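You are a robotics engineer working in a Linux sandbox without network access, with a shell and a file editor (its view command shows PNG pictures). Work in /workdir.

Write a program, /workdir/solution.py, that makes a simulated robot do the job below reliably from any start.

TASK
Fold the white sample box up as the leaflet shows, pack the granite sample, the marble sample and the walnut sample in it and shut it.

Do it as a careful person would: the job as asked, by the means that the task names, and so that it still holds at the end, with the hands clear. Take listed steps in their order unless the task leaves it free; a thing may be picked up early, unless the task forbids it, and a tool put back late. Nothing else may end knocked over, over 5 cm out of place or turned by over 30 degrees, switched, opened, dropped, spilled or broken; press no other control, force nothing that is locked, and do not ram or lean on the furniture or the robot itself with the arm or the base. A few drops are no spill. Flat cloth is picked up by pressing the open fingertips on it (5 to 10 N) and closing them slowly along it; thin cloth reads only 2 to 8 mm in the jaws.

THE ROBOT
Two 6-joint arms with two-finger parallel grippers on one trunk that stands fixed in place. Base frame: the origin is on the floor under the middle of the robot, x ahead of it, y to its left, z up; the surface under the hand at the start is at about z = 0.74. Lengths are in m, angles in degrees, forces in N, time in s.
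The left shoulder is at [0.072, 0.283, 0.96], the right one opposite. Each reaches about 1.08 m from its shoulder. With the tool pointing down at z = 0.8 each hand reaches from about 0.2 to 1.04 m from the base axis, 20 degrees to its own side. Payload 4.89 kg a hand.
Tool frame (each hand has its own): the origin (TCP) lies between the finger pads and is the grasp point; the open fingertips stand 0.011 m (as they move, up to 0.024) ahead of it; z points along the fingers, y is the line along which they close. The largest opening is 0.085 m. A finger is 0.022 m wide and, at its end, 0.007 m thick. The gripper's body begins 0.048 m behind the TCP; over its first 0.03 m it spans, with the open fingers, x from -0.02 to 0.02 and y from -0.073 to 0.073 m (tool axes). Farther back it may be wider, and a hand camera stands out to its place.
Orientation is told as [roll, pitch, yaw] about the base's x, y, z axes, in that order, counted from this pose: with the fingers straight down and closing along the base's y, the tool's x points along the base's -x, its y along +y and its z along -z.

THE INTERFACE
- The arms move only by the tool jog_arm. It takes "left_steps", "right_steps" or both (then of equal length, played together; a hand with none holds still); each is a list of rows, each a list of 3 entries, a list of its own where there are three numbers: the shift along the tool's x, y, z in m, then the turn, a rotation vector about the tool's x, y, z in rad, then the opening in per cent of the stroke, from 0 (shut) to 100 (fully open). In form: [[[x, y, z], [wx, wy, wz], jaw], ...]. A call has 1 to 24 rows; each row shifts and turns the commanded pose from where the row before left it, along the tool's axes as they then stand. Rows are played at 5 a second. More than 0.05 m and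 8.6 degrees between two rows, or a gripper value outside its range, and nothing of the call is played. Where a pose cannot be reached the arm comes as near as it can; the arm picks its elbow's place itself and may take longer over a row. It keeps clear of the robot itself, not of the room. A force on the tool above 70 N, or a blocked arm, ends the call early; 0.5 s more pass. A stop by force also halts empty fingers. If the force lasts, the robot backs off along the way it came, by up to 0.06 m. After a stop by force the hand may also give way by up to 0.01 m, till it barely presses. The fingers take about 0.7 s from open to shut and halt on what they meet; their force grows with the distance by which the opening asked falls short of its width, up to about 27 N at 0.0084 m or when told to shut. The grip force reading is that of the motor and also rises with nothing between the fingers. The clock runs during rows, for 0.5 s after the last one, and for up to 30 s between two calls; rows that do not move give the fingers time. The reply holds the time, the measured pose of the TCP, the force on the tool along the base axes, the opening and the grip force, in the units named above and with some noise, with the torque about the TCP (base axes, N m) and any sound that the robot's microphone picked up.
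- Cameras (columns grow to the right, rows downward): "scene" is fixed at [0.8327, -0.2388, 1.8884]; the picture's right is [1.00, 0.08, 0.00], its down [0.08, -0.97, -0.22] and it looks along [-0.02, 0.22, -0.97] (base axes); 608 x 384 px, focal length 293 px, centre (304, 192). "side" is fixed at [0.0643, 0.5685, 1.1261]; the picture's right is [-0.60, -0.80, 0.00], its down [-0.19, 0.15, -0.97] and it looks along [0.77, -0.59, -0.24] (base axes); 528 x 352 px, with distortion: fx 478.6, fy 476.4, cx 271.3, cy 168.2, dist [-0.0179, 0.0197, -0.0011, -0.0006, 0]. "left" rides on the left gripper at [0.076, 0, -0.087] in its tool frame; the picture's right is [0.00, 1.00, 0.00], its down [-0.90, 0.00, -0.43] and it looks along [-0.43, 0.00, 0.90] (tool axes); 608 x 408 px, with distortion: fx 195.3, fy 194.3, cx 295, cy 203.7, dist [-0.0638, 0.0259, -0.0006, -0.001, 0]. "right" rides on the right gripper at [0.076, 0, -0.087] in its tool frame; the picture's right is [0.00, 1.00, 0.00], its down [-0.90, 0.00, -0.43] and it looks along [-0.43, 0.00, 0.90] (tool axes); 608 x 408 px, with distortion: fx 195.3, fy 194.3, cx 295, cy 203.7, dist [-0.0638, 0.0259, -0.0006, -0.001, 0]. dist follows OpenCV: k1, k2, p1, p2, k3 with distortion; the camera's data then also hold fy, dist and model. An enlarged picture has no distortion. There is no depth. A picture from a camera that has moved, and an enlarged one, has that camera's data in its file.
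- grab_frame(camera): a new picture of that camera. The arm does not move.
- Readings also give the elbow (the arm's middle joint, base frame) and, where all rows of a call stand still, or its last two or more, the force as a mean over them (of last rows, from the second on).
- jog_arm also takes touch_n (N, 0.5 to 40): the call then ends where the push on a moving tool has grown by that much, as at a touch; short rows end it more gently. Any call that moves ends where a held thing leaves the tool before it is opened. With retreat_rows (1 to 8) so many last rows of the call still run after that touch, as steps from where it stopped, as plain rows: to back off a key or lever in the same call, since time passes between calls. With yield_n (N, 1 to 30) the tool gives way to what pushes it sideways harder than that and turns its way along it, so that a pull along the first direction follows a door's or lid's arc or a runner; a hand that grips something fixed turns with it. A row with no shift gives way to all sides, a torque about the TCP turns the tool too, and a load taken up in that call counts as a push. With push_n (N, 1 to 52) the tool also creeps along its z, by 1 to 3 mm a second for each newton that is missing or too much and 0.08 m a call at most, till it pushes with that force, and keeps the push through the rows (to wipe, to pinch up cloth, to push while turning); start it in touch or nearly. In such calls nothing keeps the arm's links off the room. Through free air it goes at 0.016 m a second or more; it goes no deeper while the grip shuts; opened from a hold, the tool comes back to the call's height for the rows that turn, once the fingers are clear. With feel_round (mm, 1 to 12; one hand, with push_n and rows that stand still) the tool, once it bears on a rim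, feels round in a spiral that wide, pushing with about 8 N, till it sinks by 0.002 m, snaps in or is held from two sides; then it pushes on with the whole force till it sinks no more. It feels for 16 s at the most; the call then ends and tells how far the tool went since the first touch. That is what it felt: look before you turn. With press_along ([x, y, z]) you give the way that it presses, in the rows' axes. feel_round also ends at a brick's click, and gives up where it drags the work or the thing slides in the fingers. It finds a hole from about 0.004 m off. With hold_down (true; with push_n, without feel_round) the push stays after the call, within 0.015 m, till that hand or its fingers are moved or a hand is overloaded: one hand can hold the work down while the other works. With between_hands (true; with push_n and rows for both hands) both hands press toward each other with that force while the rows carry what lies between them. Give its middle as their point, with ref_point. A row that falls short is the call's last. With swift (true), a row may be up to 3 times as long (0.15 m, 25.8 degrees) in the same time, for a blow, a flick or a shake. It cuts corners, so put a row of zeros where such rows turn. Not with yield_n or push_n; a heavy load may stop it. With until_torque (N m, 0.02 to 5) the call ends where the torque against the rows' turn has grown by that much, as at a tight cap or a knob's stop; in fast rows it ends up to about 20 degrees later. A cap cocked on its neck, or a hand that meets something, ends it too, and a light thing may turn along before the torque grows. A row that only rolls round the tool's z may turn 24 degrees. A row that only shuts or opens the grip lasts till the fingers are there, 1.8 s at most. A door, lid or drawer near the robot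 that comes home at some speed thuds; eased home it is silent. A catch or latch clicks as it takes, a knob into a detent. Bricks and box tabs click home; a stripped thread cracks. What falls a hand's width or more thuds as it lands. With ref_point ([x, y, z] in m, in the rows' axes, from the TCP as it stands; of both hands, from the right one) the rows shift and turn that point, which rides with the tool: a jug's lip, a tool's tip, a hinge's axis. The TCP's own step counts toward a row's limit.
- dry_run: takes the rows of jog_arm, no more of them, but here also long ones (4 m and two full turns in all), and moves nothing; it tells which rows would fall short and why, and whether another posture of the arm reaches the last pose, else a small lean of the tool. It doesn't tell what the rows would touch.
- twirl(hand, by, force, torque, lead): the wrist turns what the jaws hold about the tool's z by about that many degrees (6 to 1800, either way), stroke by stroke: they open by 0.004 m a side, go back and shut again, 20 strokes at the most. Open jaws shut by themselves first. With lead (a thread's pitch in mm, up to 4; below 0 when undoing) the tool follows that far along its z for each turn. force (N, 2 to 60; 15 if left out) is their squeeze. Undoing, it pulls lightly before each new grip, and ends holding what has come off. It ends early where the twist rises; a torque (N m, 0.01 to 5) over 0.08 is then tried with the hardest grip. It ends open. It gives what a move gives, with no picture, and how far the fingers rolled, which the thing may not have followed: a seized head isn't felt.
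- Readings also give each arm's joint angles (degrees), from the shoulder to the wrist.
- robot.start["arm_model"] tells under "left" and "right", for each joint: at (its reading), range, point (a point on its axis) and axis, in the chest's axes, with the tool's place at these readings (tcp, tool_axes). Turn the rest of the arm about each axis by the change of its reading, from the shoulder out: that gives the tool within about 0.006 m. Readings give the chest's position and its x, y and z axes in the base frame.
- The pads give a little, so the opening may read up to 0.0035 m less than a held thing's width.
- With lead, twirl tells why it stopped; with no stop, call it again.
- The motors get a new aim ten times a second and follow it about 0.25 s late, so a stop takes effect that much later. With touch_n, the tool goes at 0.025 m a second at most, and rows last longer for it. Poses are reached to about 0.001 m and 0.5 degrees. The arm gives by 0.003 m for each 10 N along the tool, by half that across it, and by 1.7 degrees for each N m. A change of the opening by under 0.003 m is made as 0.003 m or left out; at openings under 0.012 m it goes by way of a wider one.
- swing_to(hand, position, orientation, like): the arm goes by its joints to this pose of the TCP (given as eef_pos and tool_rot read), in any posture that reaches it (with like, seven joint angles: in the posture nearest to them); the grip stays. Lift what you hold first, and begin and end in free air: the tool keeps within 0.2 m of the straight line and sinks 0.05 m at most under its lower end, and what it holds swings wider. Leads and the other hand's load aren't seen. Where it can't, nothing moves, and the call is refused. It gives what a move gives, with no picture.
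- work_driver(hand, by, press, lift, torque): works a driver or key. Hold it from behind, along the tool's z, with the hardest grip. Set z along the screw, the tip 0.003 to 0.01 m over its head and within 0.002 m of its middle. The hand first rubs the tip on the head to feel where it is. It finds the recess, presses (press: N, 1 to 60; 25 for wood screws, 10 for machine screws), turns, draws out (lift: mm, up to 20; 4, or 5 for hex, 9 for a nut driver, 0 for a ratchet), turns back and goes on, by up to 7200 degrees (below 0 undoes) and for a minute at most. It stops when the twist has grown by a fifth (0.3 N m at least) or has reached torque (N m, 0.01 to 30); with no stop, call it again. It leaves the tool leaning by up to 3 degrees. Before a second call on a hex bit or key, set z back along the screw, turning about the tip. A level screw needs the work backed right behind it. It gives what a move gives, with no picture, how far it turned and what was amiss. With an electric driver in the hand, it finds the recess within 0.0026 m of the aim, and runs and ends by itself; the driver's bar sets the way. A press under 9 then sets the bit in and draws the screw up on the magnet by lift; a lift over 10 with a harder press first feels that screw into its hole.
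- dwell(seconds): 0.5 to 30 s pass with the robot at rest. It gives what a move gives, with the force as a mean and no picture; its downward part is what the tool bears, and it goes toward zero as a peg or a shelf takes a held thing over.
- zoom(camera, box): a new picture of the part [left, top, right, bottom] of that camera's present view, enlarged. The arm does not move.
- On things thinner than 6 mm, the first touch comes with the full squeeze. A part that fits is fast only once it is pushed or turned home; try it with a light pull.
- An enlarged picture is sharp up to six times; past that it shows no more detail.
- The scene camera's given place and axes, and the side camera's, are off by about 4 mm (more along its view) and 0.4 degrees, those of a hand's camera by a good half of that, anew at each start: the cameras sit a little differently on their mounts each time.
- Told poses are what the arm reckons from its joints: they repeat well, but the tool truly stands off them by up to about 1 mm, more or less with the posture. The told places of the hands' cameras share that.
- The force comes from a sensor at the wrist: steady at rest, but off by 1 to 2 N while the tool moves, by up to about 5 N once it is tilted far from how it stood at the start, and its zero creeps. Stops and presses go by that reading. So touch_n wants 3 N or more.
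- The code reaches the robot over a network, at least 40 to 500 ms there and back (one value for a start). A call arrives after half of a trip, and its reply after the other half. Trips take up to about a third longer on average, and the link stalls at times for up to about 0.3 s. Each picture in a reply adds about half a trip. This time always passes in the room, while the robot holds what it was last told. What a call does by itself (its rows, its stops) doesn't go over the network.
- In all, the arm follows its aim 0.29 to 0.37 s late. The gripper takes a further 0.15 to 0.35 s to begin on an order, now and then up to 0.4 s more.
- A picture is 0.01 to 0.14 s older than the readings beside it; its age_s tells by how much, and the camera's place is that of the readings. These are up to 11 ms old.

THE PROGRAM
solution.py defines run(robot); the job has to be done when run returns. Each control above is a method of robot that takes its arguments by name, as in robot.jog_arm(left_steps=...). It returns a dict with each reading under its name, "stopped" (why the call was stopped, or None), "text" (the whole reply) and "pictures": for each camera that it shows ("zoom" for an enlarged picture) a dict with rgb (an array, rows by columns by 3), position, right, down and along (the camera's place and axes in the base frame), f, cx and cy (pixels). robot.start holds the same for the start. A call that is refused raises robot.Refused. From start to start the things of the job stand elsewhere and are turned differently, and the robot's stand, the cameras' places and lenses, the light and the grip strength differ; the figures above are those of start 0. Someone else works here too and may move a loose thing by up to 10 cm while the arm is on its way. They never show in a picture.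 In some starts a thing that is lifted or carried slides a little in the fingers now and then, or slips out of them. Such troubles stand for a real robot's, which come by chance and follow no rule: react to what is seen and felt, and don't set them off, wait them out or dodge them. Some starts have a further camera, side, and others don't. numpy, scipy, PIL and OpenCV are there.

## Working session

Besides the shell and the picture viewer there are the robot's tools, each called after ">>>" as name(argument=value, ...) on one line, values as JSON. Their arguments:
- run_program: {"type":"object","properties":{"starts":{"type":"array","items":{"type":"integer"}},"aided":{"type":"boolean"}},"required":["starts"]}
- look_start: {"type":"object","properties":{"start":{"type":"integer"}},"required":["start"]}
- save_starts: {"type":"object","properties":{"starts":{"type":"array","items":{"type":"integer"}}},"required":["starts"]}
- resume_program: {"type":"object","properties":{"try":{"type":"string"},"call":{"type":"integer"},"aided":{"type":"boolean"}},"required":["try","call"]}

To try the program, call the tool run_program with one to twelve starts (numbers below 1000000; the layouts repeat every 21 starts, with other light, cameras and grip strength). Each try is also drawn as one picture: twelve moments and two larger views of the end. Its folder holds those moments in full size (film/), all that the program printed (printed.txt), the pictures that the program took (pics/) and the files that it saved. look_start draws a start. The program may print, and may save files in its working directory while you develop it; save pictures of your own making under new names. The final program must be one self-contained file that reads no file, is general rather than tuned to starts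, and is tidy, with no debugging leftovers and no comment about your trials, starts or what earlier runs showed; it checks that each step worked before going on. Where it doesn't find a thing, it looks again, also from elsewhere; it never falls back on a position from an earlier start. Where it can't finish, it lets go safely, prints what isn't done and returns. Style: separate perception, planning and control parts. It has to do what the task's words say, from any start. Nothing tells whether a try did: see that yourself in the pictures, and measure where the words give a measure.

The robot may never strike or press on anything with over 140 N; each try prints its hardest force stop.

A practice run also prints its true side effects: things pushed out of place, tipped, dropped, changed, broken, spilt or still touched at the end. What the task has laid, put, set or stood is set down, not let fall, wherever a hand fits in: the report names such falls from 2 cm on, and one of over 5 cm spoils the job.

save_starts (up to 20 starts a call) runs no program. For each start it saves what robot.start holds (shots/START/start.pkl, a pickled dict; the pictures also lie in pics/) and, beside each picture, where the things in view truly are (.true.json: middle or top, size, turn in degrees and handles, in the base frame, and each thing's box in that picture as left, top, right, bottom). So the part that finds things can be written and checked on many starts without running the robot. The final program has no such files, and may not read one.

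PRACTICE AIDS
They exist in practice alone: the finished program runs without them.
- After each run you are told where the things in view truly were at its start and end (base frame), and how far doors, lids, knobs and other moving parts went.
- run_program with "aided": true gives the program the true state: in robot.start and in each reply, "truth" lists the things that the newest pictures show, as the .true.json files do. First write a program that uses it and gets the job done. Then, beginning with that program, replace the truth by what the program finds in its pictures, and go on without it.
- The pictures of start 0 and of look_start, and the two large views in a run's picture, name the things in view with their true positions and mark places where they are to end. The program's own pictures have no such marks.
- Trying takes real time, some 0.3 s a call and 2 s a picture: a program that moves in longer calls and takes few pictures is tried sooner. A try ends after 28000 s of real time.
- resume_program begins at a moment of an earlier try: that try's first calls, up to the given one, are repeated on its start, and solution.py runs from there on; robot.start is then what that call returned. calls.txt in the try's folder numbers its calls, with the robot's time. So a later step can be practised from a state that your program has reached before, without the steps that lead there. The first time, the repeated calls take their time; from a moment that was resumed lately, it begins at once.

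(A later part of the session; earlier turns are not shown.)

```bash
cd /workdir && ls runs | tail -30; ls runs/057_start31; sed -n 1,50p runs/057_start31/trace.txt | cut -c1-260; cat runs/057_start31/printed.txt | head; sed -n 25,36p runs/057_start31/calls.txt | cut -c1-250
```

```text
050_start9
051_start7
052_start20
052_start21
052_start22
052_start24
052_start25
052_start32
052_start34
052_start36
052_start37
052_start38
052_start39
052_start40
053_start20
054_start20
055_start20
056_start20
057_start23
057_start26
057_start27
057_start28
057_start29
057_start30
057_start31
057_start33
057_start35
057_start41
057_start42
057_start43
calls.txt
data.pkl
film
film.png
log.txt
pics
printed.txt
solution.py
trace.txt
1 1.6 ['survey:1153'] l* p=[ 671.   249.  1069.7] F=[ 0.1 -0.1 -0.2] w=85.3/0 r* p=[ 523.3 -203.1 1050.2] F=[-0.1  0.3 -0.5] w=85.3/0 
2 4.2 ['look:1138'] l* p=[ 794.4  129.9 1087.6] F=[ 0.6 -1.   0.6] w=85.3/0 r* p=[ 760.7 -299.6 1091.3] F=[ 0.7  0.3 -0.4] w=85.3/0 
5 8.9 ['look:1138'] l* p=[ 763.3  -63.2 1006. ] F=[0.2 1.1 1.4] w=85.3/0 r* p=[ 798.2 -207.1  987.8] F=[ 0.5 -0.3 -0.4] w=85.3/0 
8 16.0 ['park:1149'] l* p=[ 419.4  679.8 1049.6] F=[ 0.3 -1.   0.2] w=85.3/0 r* p=[ 500.7 -549.6 1050.1] F=[0.3 0.3 0.3] w=85.3/0 
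9 21.1 ['drag_blank:1220'] l* p=[823.6  31.1 819.5] F=[0.3 0.8 2.2] w=0.0/33 r  p=[ 500.6 -549.5 1050.1] F=[0.3 0.1 0.2] w=85.3/0 
10 24.8 ['drag_blank:1220'] l* p=[824.   31.6 770.2] F=[0.4 1.1 3.4] w=0.0/32 r  p=[ 500.6 -549.5 1050.1] F=[0.  0.  0.4] w=85.3/0 row 15 (left hand): the force on the tool changed b
11 26.0 ['drag_blank:1220'] l* p=[823.9  31.6 770. ] F=[-0.2  1.1  7.8] w=0.0/32 r  p=[ 500.5 -549.5 1050.2] F=[0.  0.1 0.2] w=85.3/0 
12 30.0 ['drag_blank:1220'] l  p=[823.9  31.6 770. ] F=[-0.4  1.1  7.8] w=0.0/32 r* p=[ 861.7 -348.1  818.9] F=[ 0.5 -1.  -0.4] w=0.0/30 
13 33.8 ['drag_blank:1220'] l  p=[823.9  31.7 770.2] F=[0.5 1.  2.9] w=0.0/32 r* p=[ 861.7 -348.4  768.5] F=[ 0.2 -0.8  0.6] w=0.0/32 row 15 (right hand): the force on the tool changed 
14 34.7 ['drag_blank:1220'] l* p=[823.8  31.7 770. ] F=[-0.9  1.2  7.4] w=0.0/32 r  p=[ 861.6 -348.4  768.6] F=[ 0.5 -0.7 -0.3] w=0.0/31 
15 36.0 ['drag_blank:1220'] l  p=[823.8  31.7 770. ] F=[-0.1  0.8  7.1] w=0.0/32 r* p=[ 861.5 -348.4  768.3] F=[-1.7 -0.3  7.4] w=0.0/32 
18 42.2 ['drag_blank:1224'] l* p=[ 772.9 -105.5  769.9] F=[3.3 2.8 8.8] w=0.0/31 r* p=[ 808.1 -487.   768.2] F=[ 3.3 -1.5  4.3] w=0.0/32 
19 46.6 ['drag_blank:1224'] l* p=[ 637.7 -125.7  769.7] F=[3.6 2.6 9.8] w=0.0/32 r* p=[ 667.5 -508.   768.4] F=[ 4.3 -1.4  7.4] w=0.0/32 
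20 47.9 ['drag_blank:1227'] l* p=[ 635.8 -126.7  785.7] F=[0.  1.1 1.9] w=0.0/32 r* p=[ 665.6 -507.3  784.7] F=[-0.5 -1.3 -0.9] w=0.0/30 
21 49.3 ['drag_blank:1227'] l* p=[ 635.9 -126.2  886.2] F=[0.5 0.8 1.4] w=0.0/32 r* p=[ 665.4 -507.3  885.7] F=[-0.1 -0.9 -0.7] w=0.0/30 
22 54.9 ['look:1138'] l* p=[ 594.1 -208.2 1004.7] F=[0.3 0.9 1.1] w=85.3/0 r* p=[ 629.2 -352.4  988.6] F=[ 0.7 -0.4 -0.6] w=85.3/0 
25 61.1 ['park:1149'] l* p=[ 418.   681.4 1046.3] F=[ 0.3 -0.6  0. ] w=85.3/0 r* p=[ 499.8 -548.6 1050.5] F=[0.  0.2 0. ] w=85.3/0 
26 66.8 ['raise_sides:1247'] l* p=[ 553.3 -197.3  940.5] F=[0.4 1.9 2. ] w=55.2/0 r  p=[ 499.6 -548.8 1050.5] F=[-0.2  0.4  0.1] w=85.3/0 
27 69.8 ['raise_sides:1247'] l* p=[ 487.6 -198.   739.8] F=[ 3.3 -0.1  7.2] w=55.2/0 r  p=[ 499.7 -548.6 1050.6] F=[ 0.   0.  -0.1] w=85.3/0 
28 72.7 ['raise_sides:1249'] l* p=[ 535.  -198.1  740.1] F=[ 3.2 -0.1  6.6] w=55.2/0 r  p=[ 499.7 -548.6 1050.6] F=[ 0.   0.  -0.2] w=85.3/0 
29 74.8 ['raise_sides:1250'] l* p=[ 535.  -197.9  740.9] F=[3.1 0.2 9.9] w=3.2/36 r  p=[ 499.7 -548.6 1050.6] F=[-0.1 -0.1  0.1] w=85.3/0 
30 76.0 ['raise_sides:1253'] l* p=[ 528.8 -203.6  740. ] F=[4.7 1.4 9.5] w=3.2/36 r  p=[ 499.7 -548.5 1050.6] F=[-0.1  0.   0. ] w=85.3/0 
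31 81.7 ['raise_sides:1254'] l* p=[ 605.8 -203.2  770.6] F=[0.5 3.1 3.2] w=3.2/36 r  p=[ 499.6 -548.7 1050.6] F=[-0.4  0.4  0.2] w=85.3/0 row 23 (left hand): the force on the tool passed it
32 82.9 ['back_off:1666'] l  p=[ 605.9 -203.5  770.6] F=[0.6 3.5 2.9] w=3.2/37 r* p=[ 499.6 -548.6 1050.6] F=[-0.6  0.5  0.2] w=85.3/0 
33 84.7 ['back_off:1666'] l* p=[ 605.4 -203.9  772.5] F=[-1.9  3.5  9.1] w=22.8/0 r  p=[ 499.5 -548.5 1050.7] F=[-0.6  0.2 -0.1] w=85.3/0 
34 86.3 ['back_off:1669'] l* p=[ 642.3 -165.   796.8] F=[0.2 2.6 1.4] w=23.6/1 r  p=[ 499.7 -548.6 1050.6] F=[0.  0.5 0.2] w=85.3/0 
35 88.3 ['back_off:1671'] l* p=[ 643.5 -164.8  998.3] F=[0.5 2.4 1.5] w=22.8/0 r  p=[ 499.8 -548.6 1050.5] F=[-0.4  0.2  0.2] w=85.3/0 
36 93.5 ['park:1149'] l* p=[ 420.9  679.3 1051. ] F=[ 0.5 -0.1  0.1] w=22.8/0 r* p=[ 500.  -549.7 1050.4] F=[-0.2  0.9  0.3] w=85.3/0 
37 99.1 ['look:1138'] l* p=[ 595.7 -209.9 1004.9] F=[0.4 0.7 1.9] w=85.3/0 r* p=[ 629.5 -352.8  988.4] F=[ 0.1 -0.2  0.5] w=85.3/0 
38 100.1 ['look:1138'] l* p=[ 595.8 -209.7 1005. ] F=[0.8 1.2 2. ] w=85.3/0 r* p=[ 629.5 -352.7  988.4] F=[0.2 0.2 0.3] w=85.3/0 
41 106.8 ['park:1149'] l* p=[ 420.7  679.3 1051.2] F=[0.  0.3 0.2] w=85.3/0 r* p=[ 499.9 -550.1 1050.3] F=[0.1 0.7 0. ] w=85.3/0 
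42 112.3 ['drag_blank:1220'] l* p=[719.  -88.4 818.4] F=[0.6 0.6 1.7] w=0.0/34 r  p=[ 500.  -549.6 1050.4] F=[ 0.1 -0.2  0.3] w=85.3/0 
43 115.9 ['drag_blank:1220'] l* p=[720.4 -88.5 770. ] F=[-0.2  0.8  3.5] w=0.0/32 r  p=[ 500.  -549.6 1050.4] F=[0.  0.  0.5] w=85.3/0 row 14 (left hand): the force on the tool changed b
44 116.9 ['drag_blank:1220'] l* p=[720.3 -88.5 769.8] F=[-0.9  0.7  7.5] w=0.0/32 r  p=[ 499.9 -549.7 1050.2] F=[0.1 0.2 0.2] w=85.3/0 
45 120.9 ['drag_blank:1220'] l  p=[720.3 -88.5 769.8] F=[-0.5  0.3  7.9] w=0.0/32 r* p=[ 697.9 -469.4  819.2] F=[ 0.1 -1.1 -0.4] w=0.0/24 
46 124.5 ['drag_blank:1220'] l  p=[720.3 -88.5 770. ] F=[0.3 0.2 3.2] w=0.0/32 r* p=[ 698.7 -469.6  768.5] F=[ 0.4 -0.6  1. ] w=0.0/32 row 15 (right hand): the force on the tool changed 
47 125.5 ['drag_blank:1220'] l* p=[720.3 -88.4 769.8] F=[-0.8  0.7  8. ] w=0.0/32 r  p=[ 698.6 -469.6  768.6] F=[ 0.3 -0.5  0.2] w=0.0/32 
48 126.7 ['drag_blank:1220'] l  p=[720.3 -88.4 769.8] F=[-0.2  0.2  7.5] w=0.0/32 r* p=[ 698.6 -469.7  768.2] F=[-1.6  0.6  9. ] w=0.0/32 
51 129.8 ['drag_blank:1224'] l* p=[ 650.7 -114.9  770. ] F=[3.7 2.4 7. ] w=0.0/32 r* p=[ 696.  -493.7  768.2] F=[0.8 3.2 9.1] w=0.0/32 
52 131.0 ['drag_blank:1227'] l* p=[ 650.2 -115.8  786.6] F=[0.2 1.4 1.4] w=0.0/34 r* p=[ 695.6 -494.6  784.2] F=[ 0.2 -0.8 -0.9] w=0.0/24 
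53 132.5 ['drag_blank:1227'] l* p=[ 649.7 -115.6  887.2] F=[0.  1.3 1.3] w=0.0/34 r* p=[ 695.2 -493.5  884.8] F=[-0.1 -1.1 -0.7] w=0.0/23 
54 138.1 ['look:1138'] l* p=[ 595.  -208.2 1005.6] F=[0.5 1.1 1.2] w=85.3/0 r* p=[ 629.4 -351.6  987.1] F=[ 1.4 -0.5 -0.1] w=84.8/0 
57 144.4 ['park:1149'] l* p=[ 418.3  680.2 1047.6] F=[ 0.1 -0.3  0. ] w=85.3/0 r* p=[ 498.9 -548.6 1049.8] F=[0.  0.1 0.4] w=84.8/0 
58 150.1 ['raise_sides:1247'] l* p=[ 576.5 -192.1  936.5] F=[0.3 2.2 1.9] w=55.2/0 r  p=[ 498.7 -548.5 1049.9] F=[-0.6  0.3  0.7] w=84.8/0 
59 151.6 ['raise_sides:1247'] l* p=[ 573.3 -191.5  828. ] F=[-0.3  2.   2. ] w=55.2/0 r  p=[ 498.7 -548.4 1049.9] F=[-0.4  0.2  0.5] w=84.8/0 
60 154.4 ['raise_sides:1249'] l* p=[ 583.6 -192.2  782.2] F=[-0.1  2.   2.4] w=55.2/0 r  p=[ 498.8 -548.4 1049.8] F=[-0.2  0.1  0.8] w=84.8/0 
61 156.5 ['raise_sides:1250'] l* p=[ 583.6 -192.2  782.2] F=[0.1 1.9 2.5] w=2.7/37 r  p=[ 498.8 -548.4 1049.8] F=[0.  0.1 0.7] w=84.8/0 
62 158.5 ['raise_sides:1253'] l* p=[ 561.2 -204.4  782.1] F=[0.7 2.6 1.9] w=2.7/37 r  p=[ 498.8 -548.4 1049.8] F=[-0.4  0.3  0.7] w=84.8/0 
63 163.9 ['raise_sides:1254'] l* p=[ 607.5 -205.9  770.7] F=[-4.   1.9 14.5] w=3.6/37 r  p=[ 498.4 -548.3 1050. ] F=[0.  0.2 0.6] w=84.8/0 
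64 176.6 ['raise_sides:1255'] l  p=[ 608.3 -205.   770.8] F=[-0.4  1.6 12.4] w=3.6/37 r  p=[ 498.5 -548.3 1050. ] F=[-0.4  0.1  0.7] w=84.8/0 
25 61.1 s jog_arm
26 66.8 s jog_arm
27 69.8 s jog_arm
28 72.7 s jog_arm
29 74.8 s jog_arm
30 76.0 s jog_arm
31 81.7 s jog_arm
32 82.9 s jog_arm
33 84.7 s jog_arm
34 86.3 s jog_arm
35 88.3 s jog_arm
36 93.5 s jog_arm
```

```bash
cd /workdir && for d in runs/057_*; do echo $d; grep -E "raise_sides:125[45]|raise_far_side" $d/trace.txt | cut -c1-150 | grep -E "1254|1255" ; done; grep -n "^31 " runs/057_start31/trace.txt; grep -n -i "side_r\|truth" runs/057_start31/log.txt | head -20 | cut -c1-250
```

```text
runs/057_start23
31 84.3 ['raise_sides:1254'] l* p=[ 607.1 -203.5  768.2] F=[-2.  -2.1 10.6] w=4.0/34 r  p=[ 499.8 -549.4 1049. ] F=[-0.7  1.   0.1] w=85.1/0 
32 97.1 ['raise_sides:1255'] l  p=[ 607.5 -203.2  768.1] F=[-2.1 -1.5 11.6] w=3.6/33 r  p=[ 499.8 -549.4 1049. ] F=[-0.5  0.8  0.2] w=85.1/0 
runs/057_start26
30 73.2 ['raise_sides:1254'] l* p=[ 659.3 -205.5  769. ] F=[-5.5  4.2 15.7] w=3.6/40 r  p=[ 500.1 -548.5 1051.9] F=[ 0.  -0.4 -0.6] w=85.3/0 
31 85.8 ['raise_sides:1255'] l  p=[ 659.6 -205.4  769. ] F=[-6.2  3.4 15.6] w=3.2/40 r  p=[ 500.1 -548.6 1051.9] F=[-0.4 -0.4 -0.7] w=85.3/0 
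runs/057_start27
31 87.3 ['raise_sides:1254'] l* p=[ 607.4 -202.5  768.2] F=[-1.2 -0.2 13.8] w=3.9/30 r  p=[ 498.1 -549.8 1049.1] F=[ 0.9  0.1 -0.5] w=85.2/0 
32 100.2 ['raise_sides:1255'] l  p=[ 607.9 -202.2  768.1] F=[ 1.  -0.2 13.7] w=3.6/29 r  p=[ 498.2 -549.8 1049.1] F=[ 0.7  0.2 -0.7] w=85.2/0 
runs/057_start28
50 114.1 ['raise_sides:1254'] l* p=[ 607.  -204.3  769. ] F=[-0.4 -3.1 10.9] w=4.3/24 r  p=[ 501.1 -548.6 1051.1] F=[-0.3  0.2 -0.3] w=85.1/0 
51 126.6 ['raise_sides:1255'] l  p=[ 608.1 -203.7  768.9] F=[-0.5 -1.  12.1] w=4.0/24 r  p=[ 501.2 -548.6 1051.1] F=[ 0.1  0.1 -0.3] w=85.1/0 
runs/057_start29
32 78.9 ['raise_sides:1254'] l* p=[ 608.1 -204.4  769.6] F=[ 1.  -0.4 12.3] w=3.6/39 r  p=[ 499.2 -549.7 1048.9] F=[ 0.1  0.6 -0.1] w=84.9/0 
33 91.6 ['raise_sides:1255'] l  p=[ 609.1 -203.5  769.4] F=[ 3.7  2.5 12.1] w=3.3/39 r  p=[ 499.3 -549.8 1048.9] F=[0.4 0.4 0. ] w=84.9/0 
runs/057_start30
31 82.7 ['raise_sides:1254'] l* p=[ 605.  -203.1  769.8] F=[-5.3  1.5 14. ] w=4.4/24 r  p=[ 500.6 -548.3 1050.6] F=[-0.7 -0.2  0.2] w=85.1/0 
32 95.5 ['raise_sides:1255'] l  p=[ 606.  -202.8  769.6] F=[-0.3  1.3 10.7] w=4.0/23 r  p=[ 500.6 -548.3 1050.6] F=[-0.7  0.3  0.1] w=85.1/0 
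runs/057_start31
31 81.7 ['raise_sides:1254'] l* p=[ 605.8 -203.2  770.6] F=[0.5 3.1 3.2] w=3.2/36 r  p=[ 499.6 -548.7 1050.6] F=[-0.4  0.4  0.2] w=85.3/0 row 23 (left
63 163.9 ['raise_sides:1254'] l* p=[ 607.5 -205.9  770.7] F=[-4.   1.9 14.5] w=3.6/37 r  p=[ 498.4 -548.3 1050. ] F=[0.  0.2 0.6] w=84.8/0 
64 176.6 ['raise_sides:1255'] l  p=[ 608.3 -205.   770.8] F=[-0.4  1.6 12.4] w=3.6/37 r  p=[ 498.5 -548.3 1050. ] F=[-0.4  0.1  0.7] w=84.8/0 
runs/057_start33
30 75.8 ['raise_sides:1254'] l* p=[ 605.4 -204.4  768.6] F=[-1.   1.2 13.6] w=3.6/39 r  p=[ 499.8 -549.3 1050.6] F=[-0.4  0.9 -0.1] w=84.7/0 
31 88.4 ['raise_sides:1255'] l  p=[ 605.9 -204.   768.5] F=[-1.2  0.2 14.6] w=3.6/38 r  p=[ 499.8 -549.4 1050.5] F=[-0.5  0.3  0.4] w=84.7/0 
runs/057_start35
33 78.9 ['raise_sides:1254'] l* p=[ 606.9 -222.1  768.8] F=[-2.9 -1.  11.2] w=4.1/30 r  p=[ 500.1 -551.4 1049.1] F=[ 0.7  0.5 -0.4] w=84.8/0 
34 91.5 ['raise_sides:1255'] l  p=[ 607.3 -221.7  768.4] F=[-2.4 -1.9 11.3] w=3.6/30 r  p=[ 500.1 -551.5 1049. ] F=[ 0.6  0.4 -0.5] w=84.8/0 
runs/057_start41
32 86.0 ['raise_sides:1254'] l* p=[ 606.4 -202.7  768.4] F=[-2.6 -2.4  8.6] w=4.8/21 r  p=[ 499.7 -549.7 1051.9] F=[-0.1  0.9  0.6] w=85.2/0 
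33 98.9 ['raise_sides:1255'] l  p=[ 607.7 -202.5  768.4] F=[-4.7 -1.8  9.4] w=4.8/20 r  p=[ 499.8 -549.7 1051.8] F=[-0.1  0.7  0.2] w=85.2/0 
runs/057_start42
31 83.0 ['raise_sides:1254'] l* p=[ 603.8 -203.9  768.7] F=[-0.8 -3.4  8.6] w=4.8/19 r  p=[ 499.5 -549.8 1048.9] F=[-0.6 -0.1 -0.5] w=85.1/0 
32 95.7 ['raise_sides:1255'] l  p=[ 604.1 -203.3  768.8] F=[-1.2  0.7 10.3] w=3.9/19 r  p=[ 499.5 -549.8 1048.9] F=[-0.6  0.1 -0.3] w=85.1/0 
runs/057_start43
31 76.4 ['raise_sides:1254'] l* p=[ 608.  -205.   769.7] F=[-4.8 -2.1 15.6] w=4.4/26 r  p=[ 499.6 -548.9 1052.1] F=[ 0.2 -0.4  0.3] w=85.2/0 
32 89.0 ['raise_sides:1255'] l  p=[ 608.9 -204.4  769.4] F=[-3.6 -2.2 15.3] w=4.0/25 r  p=[ 499.7 -548.9 1052. ] F=[-0.1  0.1  0. ] w=85.2/0 
23:31 81.7 ['raise_sides:1254'] l* p=[ 605.8 -203.2  770.6] F=[0.5 3.1 3.2] w=3.2/36 r  p=[ 499.6 -548.7 1050.6] F=[-0.4  0.4  0.2] w=85.3/0 row 23 (left hand): the force on the tool passed it
12:  box 40 t=100.1 [ 706.8 -223.9  171.4] q0.97 err None side_r=78   JUMP [40.7 26.1 -8.4]
16:  box 80 t=226.2 [ 667.5 -249.1  179.7] q0.95 err None side_r=84 side_l=87 ear_fr=-5 ear_fl=-9 ear_br=-4 ear_bl=-11   
23:  box 149 t=426.7 [ 671.3 -250.9  181. ] q0.83 err None side_r=89 side_l=89 ear_fr=90 ear_fl=90 front=89 rim=82 inner=97   
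```

```bash
cd /workdir && cat src/1_model.py; cat src/dev_spy.py src/dev_log.py
```

```text
"""Fold a mailer box from its flat blank, pack three samples in it and shut it.

Lengths are in mm and angles in degrees; only Rig and View deal in the robot's metres.
A pose is a 4 x 4 matrix. The box frame lies under the middle of the box's floor,
with u across the blank, v toward the lid and z up.
"""
import re
from contextlib import suppress
from functools import partial

import cv2
import numpy as np
from scipy import linalg, ndimage
from scipy.spatial.transform import Rotation

HANDS = ('left', 'right')
X, Y, Z = np.eye(3)
inv = np.linalg.inv
norm = np.linalg.norm


class Fault(Exception):
    """A step did not go as planned."""


class OutOfReach(Fault):
    """An arm fell short of a pose."""


# ======================================================================================
# Geometry and what is known about the things
# ======================================================================================

def unit(angle):
    return np.array([np.cos(np.radians(angle)), np.sin(np.radians(angle))])


def level(angle):
    return np.append(unit(angle), 0.0)


def bearing(vector):
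    return np.degrees(np.arctan2(vector[1], vector[0]))


def wrap(angle, period=360.0):
    return (angle + period / 2) % period - period / 2


def rotation(axis, angle):
    return cv2.Rodrigues(np.asarray(axis) / norm(axis) * np.radians(angle))[0]


def axes(z, x):
    """The orientation with this z axis whose x axis lies nearest to x."""
    z = np.asarray(z, float) / norm(z)
    x = np.asarray(x, float) - z * np.dot(x, z)
    x /= norm(x)
    return np.stack([x, np.cross(z, x), z], 1)


def pose(orientation, position):
    matrix = np.eye(4)
    matrix[:3, :3], matrix[:3, 3] = orientation, position
    return matrix


def shift(x=0.0, y=0.0, z=0.0):
    return pose(np.eye(3), [x, y, z])


def turn_about(point, axis, angle):
    turn = rotation(axis, angle)
    return pose(turn, point - turn @ point)


def apply(matrix, points):
    return np.asarray(points, float) @ matrix[:3, :3].T + matrix[:3, 3]


TABLE = 740.0
STROKE = 85.0
CARD = 3.0
WALL, RIM, INNER, LID = 43.1, 6.8, 41.0, 193.0
HALF_U, HALF_V, EAR_V = 96.5, 101.6, 98.0
SAMPLE = np.array([90.0, 45.0, 20.0])
SAMPLE_MIDDLE = TABLE + SAMPLE[2] / 2
SAMPLES = ('granite', 'marble', 'walnut')
SEEN_FROM_ABOVE = ((88, 44), (100, 50), (94, 34), (94, 22))  # lying low, lying high, leaning, on its edge

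# panel: (the panel it hangs on, a point of the crease, the way it points when flat)
CREASES = {
    'side_r': ('floor', (HALF_U, 0), (1, 0)),
    'side_l': ('floor', (-HALF_U, 0), (-1, 0)),
    'ear_fr': ('side_r', (119, -EAR_V), (0, -1)),
    'ear_fl': ('side_l', (-119, -EAR_V), (0, -1)),
    'ear_br': ('side_r', (119, EAR_V), (0, 1)),
    'ear_bl': ('side_l', (-119, EAR_V), (0, 1)),
    'front': ('floor', (0, -HALF_V), (0, -1)),
    'rim': ('front', (0, -HALF_V - WALL), (0, -1)),
    'inner': ('rim', (0, -HALF_V - WALL - RIM), (0, -1)),
    'back': ('floor', (0, HALF_V), (0, 1)),
    'lid': ('back', (0, HALF_V + WALL), (0, 1)),
    'wing_r': ('lid', (92, 241), (1, 0)),
    'wing_l': ('lid', (-92, 241), (-1, 0)),
    'flap': ('lid', (0, HALF_V + WALL + LID), (0, 1)),
}
PANELS = ['floor', *CREASES]


def flat_outlines():
    """The corners of each panel in the flat blank, anticlockwise."""
    halves = {
        'floor': [(96.5, -101.6), (96.5, 101.6)],
        'front': [(98, -144.7), (98, -101.6)],
        'rim': [(94, -151.5), (94, -144.7)],
        'inner': [(91.2, -192.5), (93.7, -151.5)],
        'back': [(96.6, 101.6), (96.6, 144.7)],
        'lid': [(92.5, 144.7), (92.5, 337.7)],
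        'flap': [(86.8, 337.7), (75.5, 372.4)],
    }
    pairs = {
        'side_': [(96.5, -98), (139.6, -98), (139.6, 98), (96.5, 98)],
        'ear_f': [(100, -154), (127.7, -154), (137.8, -134.5), (137.8, -98), (100, -98)],
        'ear_b': [(100, 98), (137.8, 98), (137.8, 129.3), (127.7, 148.8), (100, 148.8)],
        'wing_': [(92.5, 151), (105, 156.3), (117, 169.8), (127.2, 189.5), (127.2, 317.5), (92.5, 330.8)],
    }
    outlines = {name: half + [(-u, v) for u, v in half[::-1]] for name, half in halves.items()}
    for name, corners in pairs.items():
        outlines[name + 'r'], outlines[name + 'l'] = corners, [(-u, v) for u, v in corners[::-1]]
    return {name: np.array(outlines[name], float) for name in PANELS}


OUTLINES = flat_outlines()


def on_table(x, y, yaw):
    return pose(rotation(Z, yaw), [x, y, TABLE])


class Box:
    """The box's place on the table (x, y, yaw) and the angles of its creases."""

    def __init__(self, place, angles=None):
        self.place = np.array(place, float)
        self.angles = {**dict.fromkeys(CREASES, 0.0), **(angles or {})}
        self.pose = on_table(*self.place)
        self.panels = {'floor': self.pose}
        self.slope = self.angles['back'] + self.angles['lid']  # the lid's: 0 when flat and open, 180 when shut

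    def moved(self, place):
        return Box(place, self.angles)

    def folded(self, **angles):
        return Box(self.place, {**self.angles, **angles})

    def point(self, u, v, z=0.0):
        return apply(self.pose, [u, v, z])

    def crease(self, name):
        """A point of a crease and the axis about which it folds."""
        parent, point, way = CREASES[name]
        base = self.panel(parent)
        return apply(base, [*point, CARD / 2]), base[:3, :3] @ [way[1], -way[0], 0]

    def panel(self, name):
        """The pose that takes a panel's points from the flat blank to where they are now."""
        if name not in self.panels:
            self.panels[name] = turn_about(*self.crease(name), self.angles[name]) @ self.panel(CREASES[name][0])
        return self.panels[name]

    def corners(self, name):
        return apply(self.panel(name), np.pad(OUTLINES[name], ((0, 0), (0, 1)), constant_values=CARD / 2))


def hangs_on(panel, crease):
    return panel == crease or panel != 'floor' and hangs_on(CREASES[panel][0], crease)


def sample_outline(place, spacing=8.0):
    """Points round the foot of a sample that lies at (x, y, yaw of its length)."""
    a, b = SAMPLE[:2] / 2
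    corners = np.array([[a, b], [-a, b], [-a, -b], [a, -b], [a, b]])
    rim = np.vstack([np.linspace(p, q, int(norm(q - p) / spacing), endpoint=False)
                     for p, q in zip(corners, corners[1:])])
    return rim @ rotation(Z, place[2])[:2, :2].T + place[:2]


class Edge:
    """The table's near edge: x where it crosses y = 0, and the heading that leads on to the table."""

    def __init__(self, x, heading):
        self.x, self.heading = x, heading

    def distance(self, point):
        return (point[..., :2] - [self.x, 0]) @ unit(self.heading)

    def place(self, inside, y, yaw):
        x = self.x + (inside - y * unit(self.heading)[1]) / unit(self.heading)[0]
        return np.array([x, y, yaw + self.heading])

    def tipped(self, angle):
        """The motion of a thing that is tipped over the edge."""
        return turn_about(np.array([self.x, 0, TABLE]), level(self.heading + 90), -angle)


def run(robot):
    spy = Spy(robot); job = Job(spy); G = globals(); O = {k: G[k] for k in ('fit_box', 'find_samples', 'calibrate', 'find_edge', 'sample_shift', 'refine')}; Q = [0]
    aided = bool(robot.start.get('truth')); last = {}
    def tb():
        b = spy.box() if aided else None
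        return b
    def refine(*a):
        r = O['refine'](*a); Q[0] = r[2]; return r
    def calibrate(views, blank):
        b = O['calibrate'](views, blank); T = tb()
        print('  blank', b and b.place, f'q{Q[0]:.2f}', 'err', b and T and wrap(b.place - T.place))
        if spy.pics: spy.dump('survey' if len(views) == 2 else 'box', box=T and (T.place, T.angles), samples=spy.samples(), guess=(blank.place, blank.angles), free=())
        return b
    def find_edge(*a):
        e = O['find_edge'](*a); print('  edge', round(e.x, 1), round(e.heading, 1)); return e
    def fit_box(views, guess, free):
        b = O['fit_box'](views, guess, free); T = spy.box(guess) if aided else None
        bad = b and T and {n: f'{b.angles[n]:.0f}/{T.angles[n]:.0f}' for n in CREASES if abs(b.angles[n] - T.angles[n]) > (4 if n in free else 8)}
        print(f'  box {spy.n} t={spy.t}', b and b.place, f'q{Q[0]:.2f}', 'err', b and T and wrap(b.place - T.place), (T or b) and spy.changed(T or b), bad or '', 'TILT %s' % spy.T['white sample box']['tilt'] if aided and spy.T['white sample box']['tilt'] > 1 else '', 'JUMP %s' % wrap(b.place - guess.place) if b and norm((b.place - guess.place)[:2]) > 15 else '')
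        spy.dump('box', guess=(guess.place, guess.angles), free=free, box=T and (T.place, T.angles), samples=spy.samples(), fit=b and (b.place, b.angles)); return b
    def find_samples(views, box, edge):
        S = O['find_samples'](views, box, edge); T = spy.samples()
        print(f'  samples {spy.n}', ' '.join(f"{k[:3]}{p.round()}" + (f" e{wrap(p - T[k], 180).round()}" if k in T else '') for k, p in S.items()), [f'MOVED {k} {wrap(T[k] - last[k], 360).round()}' for k in T if k in last and k not in job.packed and norm((T[k] - last[k])[:2]) > 5] or '')
        last.update(T)
        if spy.pics: spy.dump('samples', box=(box.place, box.angles), samples=T)
        return S
    def sample_shift(view, place):
        s = O['sample_shift'](view, place); print('  shift', s, 'width', job.rig.width('left')); spy.dump('grip', place=place, samples=spy.samples(), width=job.rig.width('left')); return s
    G.update(refine=refine, calibrate=calibrate, find_edge=find_edge, fit_box=fit_box, find_samples=find_samples, sample_shift=sample_shift)
    _wait = job.rig.wait
    def wait(seconds):
        _wait(seconds)
        if aided and job.packed:
            spy.grab_frame(camera='scene'); print('  held', spy.n, {k: spy.T[k]['now'] for k in LID_PARTS}, spy.box().place, [(job.rig.width(h), job.rig.force(h)) for h in HANDS])
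    job.rig.wait = wait
    steps = job.steps()
    def wrapstep(what, step, creases):
        def f():
            print(f'== {what} call {spy.n} t={spy.t}')
            try: return step()
            except job.troubles as e:
                print('FAULT', spy.n, spy.t, [l.strip().split(', ')[-1][3:] + l.split('line')[1].split(',')[0] for l in traceback.format_exc().split('\n') if ', in ' in l][1:], {h: (job.rig.pose(h)[:3, 3].round(), job.rig.force(h), job.rig.width(h)) for h in HANDS}); raise
        return what, f, creases
    job.steps = lambda: [wrapstep(*s) for s in steps[FIRST:LAST]]
    if FIRST:
        job.edge = Edge(600., 0.); spy.grab_frame(camera='scene'); job.box = spy.box()
        if FIRST > 4: job.box = spy.box(Box([0, 0, 0], {**LOCKED, **GUESS})); job.rig.clicks = 2
        job.creased = {k for k, v in job.box.angles.items() if v > 15}
        job.samples = {n: p for n, p in spy.samples().items() if np.abs(apply(inv(job.box.pose), [p[0], p[1], 750])[:2]).max() > 100}
        job.packed = [n for n in SAMPLES if n not in job.samples]
        for h, (e, w, t) in CAMERAS.items(): c = job.cameras[h]; c.error, c.white, c.table = np.array(e), np.array(w), np.array(t)
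    job.run()
    print('CAMERAS =', {h: tuple(np.round(np.float64(x), 3).tolist() for x in (c.error, c.white, c.table)) for h, c in job.cameras.items() if c.white is not None})
    if aided:
        spy.grab_frame(camera='scene'); b = spy.box()
        print('END t', spy.t, b.place, {k: round(v) for k, v in b.angles.items()}, {n: np.append(apply(inv(b.pose), 1000 * np.array(spy.T[n + ' sample']['centre'])), wrap(p[2] - b.place[2], 180)).round() for n, p in spy.samples().items()})


# ================= dev only
import pickle, traceback, time as _time
np.set_printoptions(precision=1, suppress=True, linewidth=200)
_TR = open('trace.txt', 'w'); _LOG = open('log.txt', 'w'); _print = print
def print(*a, **k):
    _print(*a, **k, file=_LOG); _LOG.flush()
_NAMES = {'right side':'side_r','left side':'side_l','right front ear':'ear_fr','left front ear':'ear_fl','right back ear':'ear_br','left back ear':'ear_bl','front wall':'front','wall top':'rim','inner wall':'inner','back wall':'back','lid':'lid','right lid wing':'wing_r','left lid wing':'wing_l','lid flap':'flap'}
class Spy:
    def __init__(s, robot):
        s.r = robot; s.start = robot.start; s.Refused = robot.Refused; s.T = {}; s.n = 0; s.t = 0; s.pics = []; s.take(robot.start); s.shown = {}; s.stamp = {}
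    def take(s, r):
        s.t = r.get('time', s.t)
        for t in r.get('truth') or []:
            n = t['name'].replace('white sample box ', ''); s.T[_NAMES.get(n, n)] = dict(t, t=s.t)
        if 'left_eef_pos' in r and r.get('text'):
            for l in r['text'].split('\n'):
                if not l.startswith(('time','left_','right_','chest','left joints allow','right joints allow','taken')) and 'as much as was asked' not in l and 'so far' not in l and 'left the tool' not in l and 'push on the tool had grown' not in l and 'touch' not in l: print('   NOTE', s.n, s.t, l[:170])
        return r
    def __getattr__(s, k):
        def f(**kw):
            r = getattr(s.r, k)(**kw); s.n += 1; s.take(r)
            if k in ('grab_frame', 'zoom') and kw['camera'] in HANDS:
                p = dict(r['pictures']['zoom' if k == 'zoom' else kw['camera']]); p['png'] = cv2.imencode('.png', p.pop('rgb'))[1]; p['hand'] = kw['camera']; s.pics.append(p)
            if k in ('jog_arm', 'dwell'):
                fr = __import__('sys')._getframe(); w = []
                while fr:
                    if isinstance(fr.f_locals.get('self'), Job): w.append(f'{fr.f_code.co_name}:{fr.f_lineno}')
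                    fr = fr.f_back
                _TR.write(f"{s.n} {s.t} {w[:1]} " + ' '.join(f"{h[0]}{'*' if h + '_steps' in kw else ' '} p={1000 * np.array(r[h + '_eef_pos'])} F={np.array(r[h + '_contact_force'])} w={1000 * r[h + '_gripper_width']:.1f}/{r[h + '_grip_force']:.0f}" for h in HANDS) + f" {(r['stopped'] or '')[11:62]}\n"); _TR.flush()
            if k == 'dry_run' and 'short' in r['text']: print('   DRY', r['text'][:150])
            return r
        return f
    def box(s, guess=None):
        b = s.T.get('white sample box')
        if b is None: return None
        c = 1000 * np.array(b['centre']); yaw = b['yaw']; num = den = 0
        a = {k: s.T[k]['now'] for k in CREASES if k in s.T and s.T[k]['t'] > s.t - 3}
        for k in ('front', 'back', 'side_r', 'side_l'):
            if k in a and 'pivot' in s.T[k]:
                d = 1000 * np.array(s.T[k]['pivot']) - c; num += wrap(bearing(d) - bearing(CREASES[k][2]) - yaw); den += 1
        return Box([c[0], c[1], (yaw + num / (den + 1)) % 360], {**(guess.angles if guess else {}), **a})
    def samples(s):
        return {n: np.array([*(1000 * np.array(s.T[n + ' sample']['centre'][:2])), s.T[n + ' sample']['yaw'] + 90]) for n in SAMPLES if n + ' sample' in s.T}
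    def changed(s, b):
        c = {k: v for k, v in b.angles.items() if abs(v - s.shown.get(k, 0)) > 1.5}; s.shown.update(c)
        return ' '.join(f'{k}={v:.0f}' for k, v in c.items())
    def dump(s, kind, **kw):
        with open('data.pkl', 'ab') as f: pickle.dump(dict(kind=kind, n=s.n, pics=s.pics, truth=s.T, t=s.t, **kw), f)
        s.pics = []
FIRST, LAST = 0, 99
GUESS = {}
```

```bash
cd /workdir && for s in 26 42 29; do echo "--- $s"; grep -A14 "== pack the granite" runs/057_start$s/log.txt | cut -c1-220 | head -24; done
```

```text
--- 26
== pack the granite sample call 249 t=743.2
  samples 252 mar[849. 155.  94.] gra[743. 199. 145.] wal[1020.  130.  141.] 
  samples 255 gra[743. 199. 145.] mar[849. 154.  93.] 
FAULT 258 760.6 ['pack 1521', 'take_sample 1500', 'grasp 1072'] {'left': (array([738., 204., 767.]), array([0.6, 0.5, 0.4]), 0.0), 'right': (array([ 500., -550., 1050.]), array([ 0.1,  0. , -1.1]), 85.3)}
Trying to pack the granite sample: the left hand missed its grip.
  box 265 t=773.8 [ 773.2 -168.6   82.4] q0.81 err None    
== pack the granite sample call 265 t=773.8
  samples 268 mar[849. 154.  94.] wal[1020.  130.  143.] gra[799. 277. 143.] 
  samples 271 gra[797. 277. 143.] wal[1018.  130.  142.] mar[860. 160. 122.] 
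  shift 0 width 44.699999999999996
== pack the marble sample call 279 t=803.2
  samples 282 mar[849. 155.  94.] wal[1020.  130.  143.] 
  samples 285 mar[849. 155.  92.] wal[1023.  139.  -18.] 
  shift 0 width 45.1
== pack the walnut sample call 293 t=829.2
  samples 296 wal[1020.  130.  142.] 
   DRY left hand would fall short: row 2, 3 (row 2: joint 3 at its end (1 is at the shoulder); short by 0.035 m and 0.0 degrees; no clear posture reaches the
  samples 305 wal[924. 157. 142.] 
  samples 308 wal[922. 158. 142.] 
  shift 0 width 44.699999999999996
== shut the box call 316 t=877.3
--- 42
== pack the granite sample call 247 t=779.1
  samples 250 wal[855. 212. 134.] gra[737. 134. 117.] mar[952. 316.  -4.] 
  samples 253 gra[736. 134. 117.] wal[856. 212. 132.] 
FAULT 256 799.0 ['pack 1521', 'take_sample 1500', 'grasp 1072'] {'left': (array([733., 138., 768.]), array([-0.7, -0.6,  1. ]), 0.0), 'right': (array([ 500., -550., 1051.]), array([-0.1, -0.2, -0.7]), 85.1)}
Trying to pack the granite sample: the left hand missed its grip.
  box 263 t=813.7 [ 748.  -169.    82.8] q0.83 err None    
== pack the granite sample call 263 t=813.7
  samples 266 wal[855. 212. 134.] mar[952. 317.  -3.] 
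  samples 268 wal[855. 212. 134.] mar[952. 317.  -3.] gra[645. 172. 120.] 
  samples 271 gra[645. 172. 120.] 
  shift -2 width 44.900000000000006
== pack the marble sample call 279 t=850.2
  samples 282 wal[855. 212. 134.] mar[952. 317.  -3.] 
  samples 285 wal[855. 211. 132.] mar[951. 315.  -4.] 
  shift 0 width 45.3
== pack the walnut sample call 293 t=880.1
  samples 296 wal[855. 212. 134.] 
  samples 299 wal[856. 211. 133.] 
  shift 0 width 44.900000000000006
== shut the box call 307 t=908.8
  box 310 t=912.2 [ 748.4 -169.2   82.8] q0.84 err None    
--- 29
== pack the granite sample call 246 t=739.5
  samples 249 mar[874. 203. 159.] gra[863.  17. 128.] wal[998.  63.  81.] 
  samples 252 gra[862.  17. 127.] wal[995.  64.  78.] 
FAULT 255 756.3 ['pack 1521', 'take_sample 1499', 'ease 1056'] {'left': (array([858.,  21., 777.]), array([-0.2,  0. ,  1.3]), 70.5), 'right': (array([ 502., -552., 1049.]), array([0. , 0.4, 0.2]), 85.2)}
Trying to pack the granite sample: the left hand met something.
  box 263 t=773.0 [ 748.4 -172.4   82.2] q0.89 err None    
== pack the granite sample call 263 t=773.0
  samples 266 mar[874. 203. 159.] gra[873.  85. 125.] wal[998.  63.  80.] 
  samples 269 gra[871.  85. 124.] mar[873. 202. 159.] wal[980.  57. 112.] 
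  shift 0 width 45.3
== pack the marble sample call 277 t=803.1
  samples 280 mar[873. 203. 159.] wal[998.  62.  81.] 
  samples 283 mar[872. 202. 158.] gra[1018.   79.  162.] 
  shift 0 width 45.3
== pack the walnut sample call 291 t=829.7
  samples 294 wal[998.  63.  80.] 
   DRY left hand would fall short: row 1, 2, 3 (row 1: joint 3 at its end (1 is at the shoulder); short by 0.088 m and 24.0 degrees; no clear posture reaches
  samples 303 wal[880. 112. 105.] 
  samples 306 wal[878. 112. 105.] 
  shift 0 width 44.699999999999996
== shut the box call 314 t=879.5
```

View /workdir/runs/057_start31/film.png

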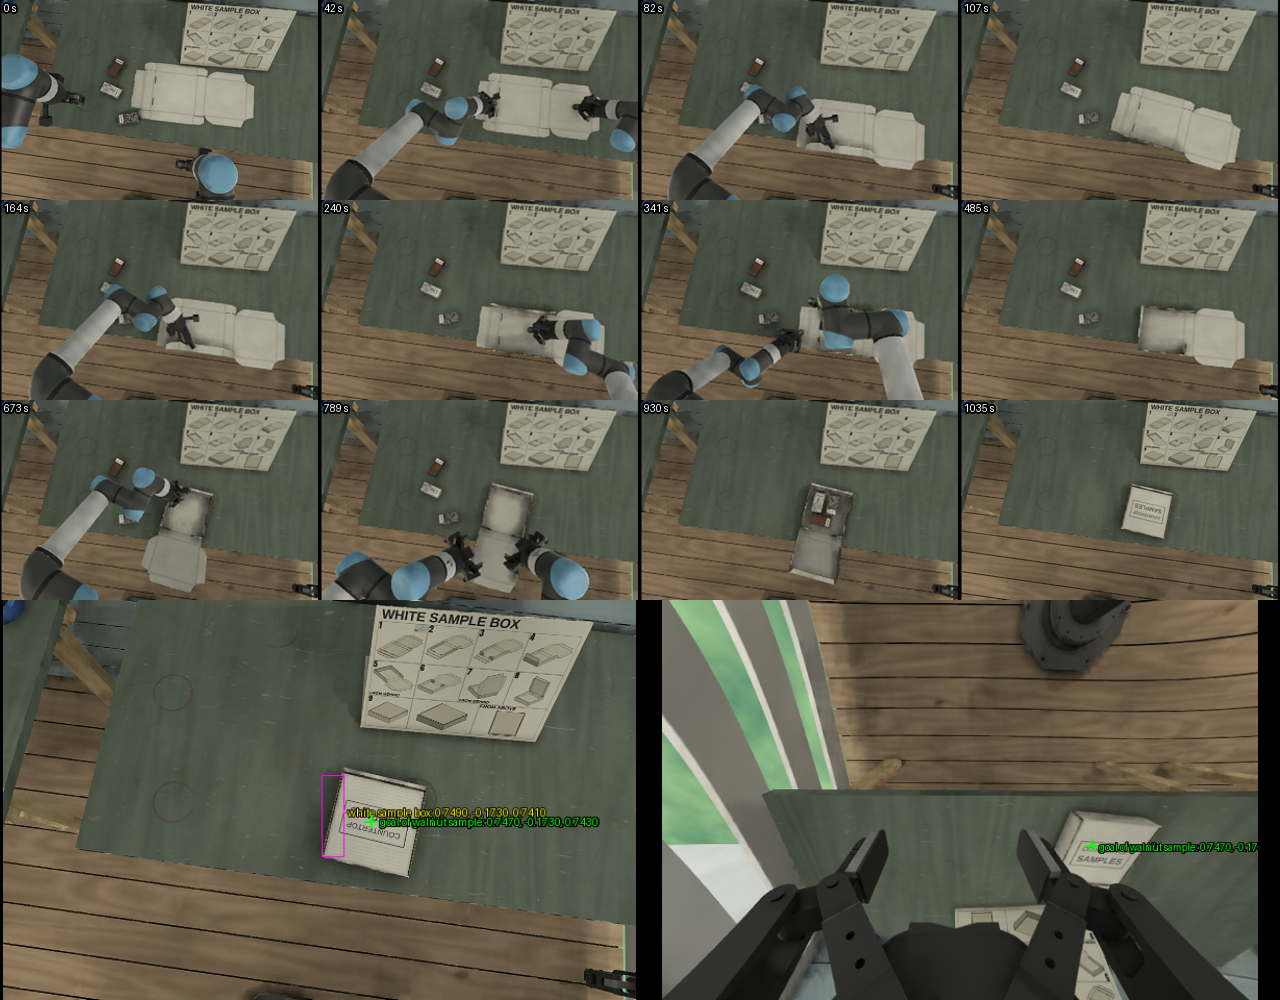

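```bash
cd /workdir && cat mke.sh; cat src/dev_x.py; cat src/dev_w.py; sed -n 1,14p runs/057_start31/log.txt | cut -c1-250; grep -n "" runs/057_start31/trace.txt | sed -n 23p
```

```text
#!/bin/bash
# mke.sh RUN [devfile]
cd /workdir; cat src/[1-5]_*.py src/dev_log.py ${2:-src/dev_e.py} > solution.py; grep '^CAMERAS' runs/$1/log.txt >> solution.py; python3 -m py_compile solution.py
def run(robot):
    spy = Spy(robot); job = Job(spy); rig = job.rig
    spy.grab_frame(camera='scene'); box = job.box = spy.box()
    def show(tag):
        spy.grab_frame(camera='scene'); spy.grab_frame(camera='right'); spy.pics = []; T = spy.T
        print(tag, spy.t, {k: (T[k]['now'], round(spy.t - T[k]['t'])) for k in LID_PARTS if k in T}, round(T['back']['now'] + T['lid']['now'], 1), rig.force('right'), rig.pose('right')[:3, 3], spy.box().place)
    show('start'); rig.wait(30); show('30 s')
    for slope, hold, drag in ((181, 10, 0), (183, 3, 0), (183, 20, 0), (183, 5, 6)):
        rig.go('right', [straddling(box, 172, 0, 0)]); show('over')
        rig.go('right', [straddling(box, s, 0, 0) for s in (175, 178, slope)], step=5, touch=25)
        if drag: rig.go('right', shift(*(drag * level(box.place[2] - 90))) @ rig.aim['right'], step=2)
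        rig.wait(hold); show(f'pressed {slope} {hold} {drag}')
        rig.lift_off('right'); show('off'); rig.wait(10); show('10 s')
def run(robot):
    spy = Spy(robot); job = Job(spy); rig = job.rig
    job.edge = Edge(EDGE, 0.); spy.grab_frame(camera='scene'); job.box = spy.box().folded(**LOCKED); rig.clicks = 2
    for h, (e, w, t) in CAMERAS.items(): c = job.cameras[h]; c.error, c.white, c.table = np.array(e), np.array(w), np.array(t)
    job.measure(*LID_PARTS); spy.pics = []
    def show(tag, name, hand):
        spy.grab_frame(camera='scene'); T = spy.T; r = rig.reading
        print(tag, name, f"now={T[name]['now']:.1f} (age {spy.t - T[name]['t']:.0f})", 'back', T['back']['now'], 'lid', T['lid']['now'], 'tilt', T['white sample box']['tilt'], 'F', rig.force(hand), 'M', [round(x, 3) for x in r[hand + '_ft_torque']], 'w', round(rig.width(hand), 1), r[hand + '_grip_force'], spy.box().place)
    print(job.box.place, job.box.angles)
    for name, gap, angles in PLAN:
        hand, holder = job.hold_down(name); rest = job.box.angles[name]
        grip0 = partial(tuck_pinch, job.box, name, WING_LEANS[name], 1); grip = lambda a, g=gap: grip0(a, g)
        rig.go(hand, [(shift(z=40) @ grip(rest, 90), 68), grip(rest, 60)]); rig.ease(hand, grip(rest)); rig.grasp(hand, *CARD_GRIP)
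        show('grasp', name, hand); last = rest
        try:
            for a, hold in angles:
                rig.go(hand, [grip(x) for x in np.linspace(last, a, int(abs(a - last) / 6.5) + 2)[1:]]); last = a
                show(f'cmd {a}', name, hand)
                for s in hold: rig.wait(s); show(f'  +{s}s', name, hand)
        except Fault as e: print('FAULT', e)
        rig.go(hand, [grip(x) for x in np.linspace(last, 92, 9)[1:]]); rig.release(hand, 34); rig.go(hand, grip(92, 90))
        show('released', name, hand); job.let_go(hand, holder); show('later', name, hand); job.measure(*LID_PARTS); print('seen', job.box.angles[name])
EDGE = 600.
PLAN = [('wing_l', 17, [(100, []), (130, []), (150, [10]), (157, []), (164, [10])]), ('wing_r', 22, [(100, []), (130, []), (150, [10]), (157, []), (164, [10])])]
== find the things call 0 t=0.0
  blank [ 833.3 -104.4  180.8] q0.96 err None
  blank [ 832.  -105.4  180.9] q0.98 err None
  edge 602.0 -0.2
  samples 7 gra[683.  89. 106.] mar[802. 189.  73.] wal[917. 185. 158.] 
== raise the side walls call 7 t=8.9
  box 17 t=36.0 [ 832.5 -106.2  181. ] q0.95 err None    
  box 24 t=54.9 [ 673.2 -242.9  180.3] q0.99 err None    
   NOTE 31 81.7 stopped in row 23 (left hand): the force on the tool passed its limit at 70 N (the readings are from after the stop); the commanded pose is now the measured one
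FAULT 31 81.7 ['raise_sides 1254', 'go 1051', 'move 1047'] {'left': (array([ 606., -203.,  771.]), array([0.5, 3.1, 3.2]), 3.2), 'right': (array([ 500., -549., 1051.]), array([-0.4,  0.4,  0.2]), 85.3)}
Trying to raise the side walls: stopped in row 23 (left hand): the force on the tool passed its limit at 70 N (the readings are from after the stop); the commanded pose is now the measured one.
  box 40 t=100.1 [ 706.8 -223.9  171.4] q0.97 err None side_r=78   JUMP [40.7 26.1 -8.4]
== raise the side walls call 40 t=100.1
  box 50 t=126.7 [ 707.3 -223.9  171.6] q0.94 err None    
23:31 81.7 ['raise_sides:1254'] l* p=[ 605.8 -203.2  770.6] F=[0.5 3.1 3.2] w=3.2/36 r  p=[ 499.6 -548.7 1050.6] F=[-0.4  0.4  0.2] w=85.3/0 row 23 (left hand): the force on the tool passed it
```

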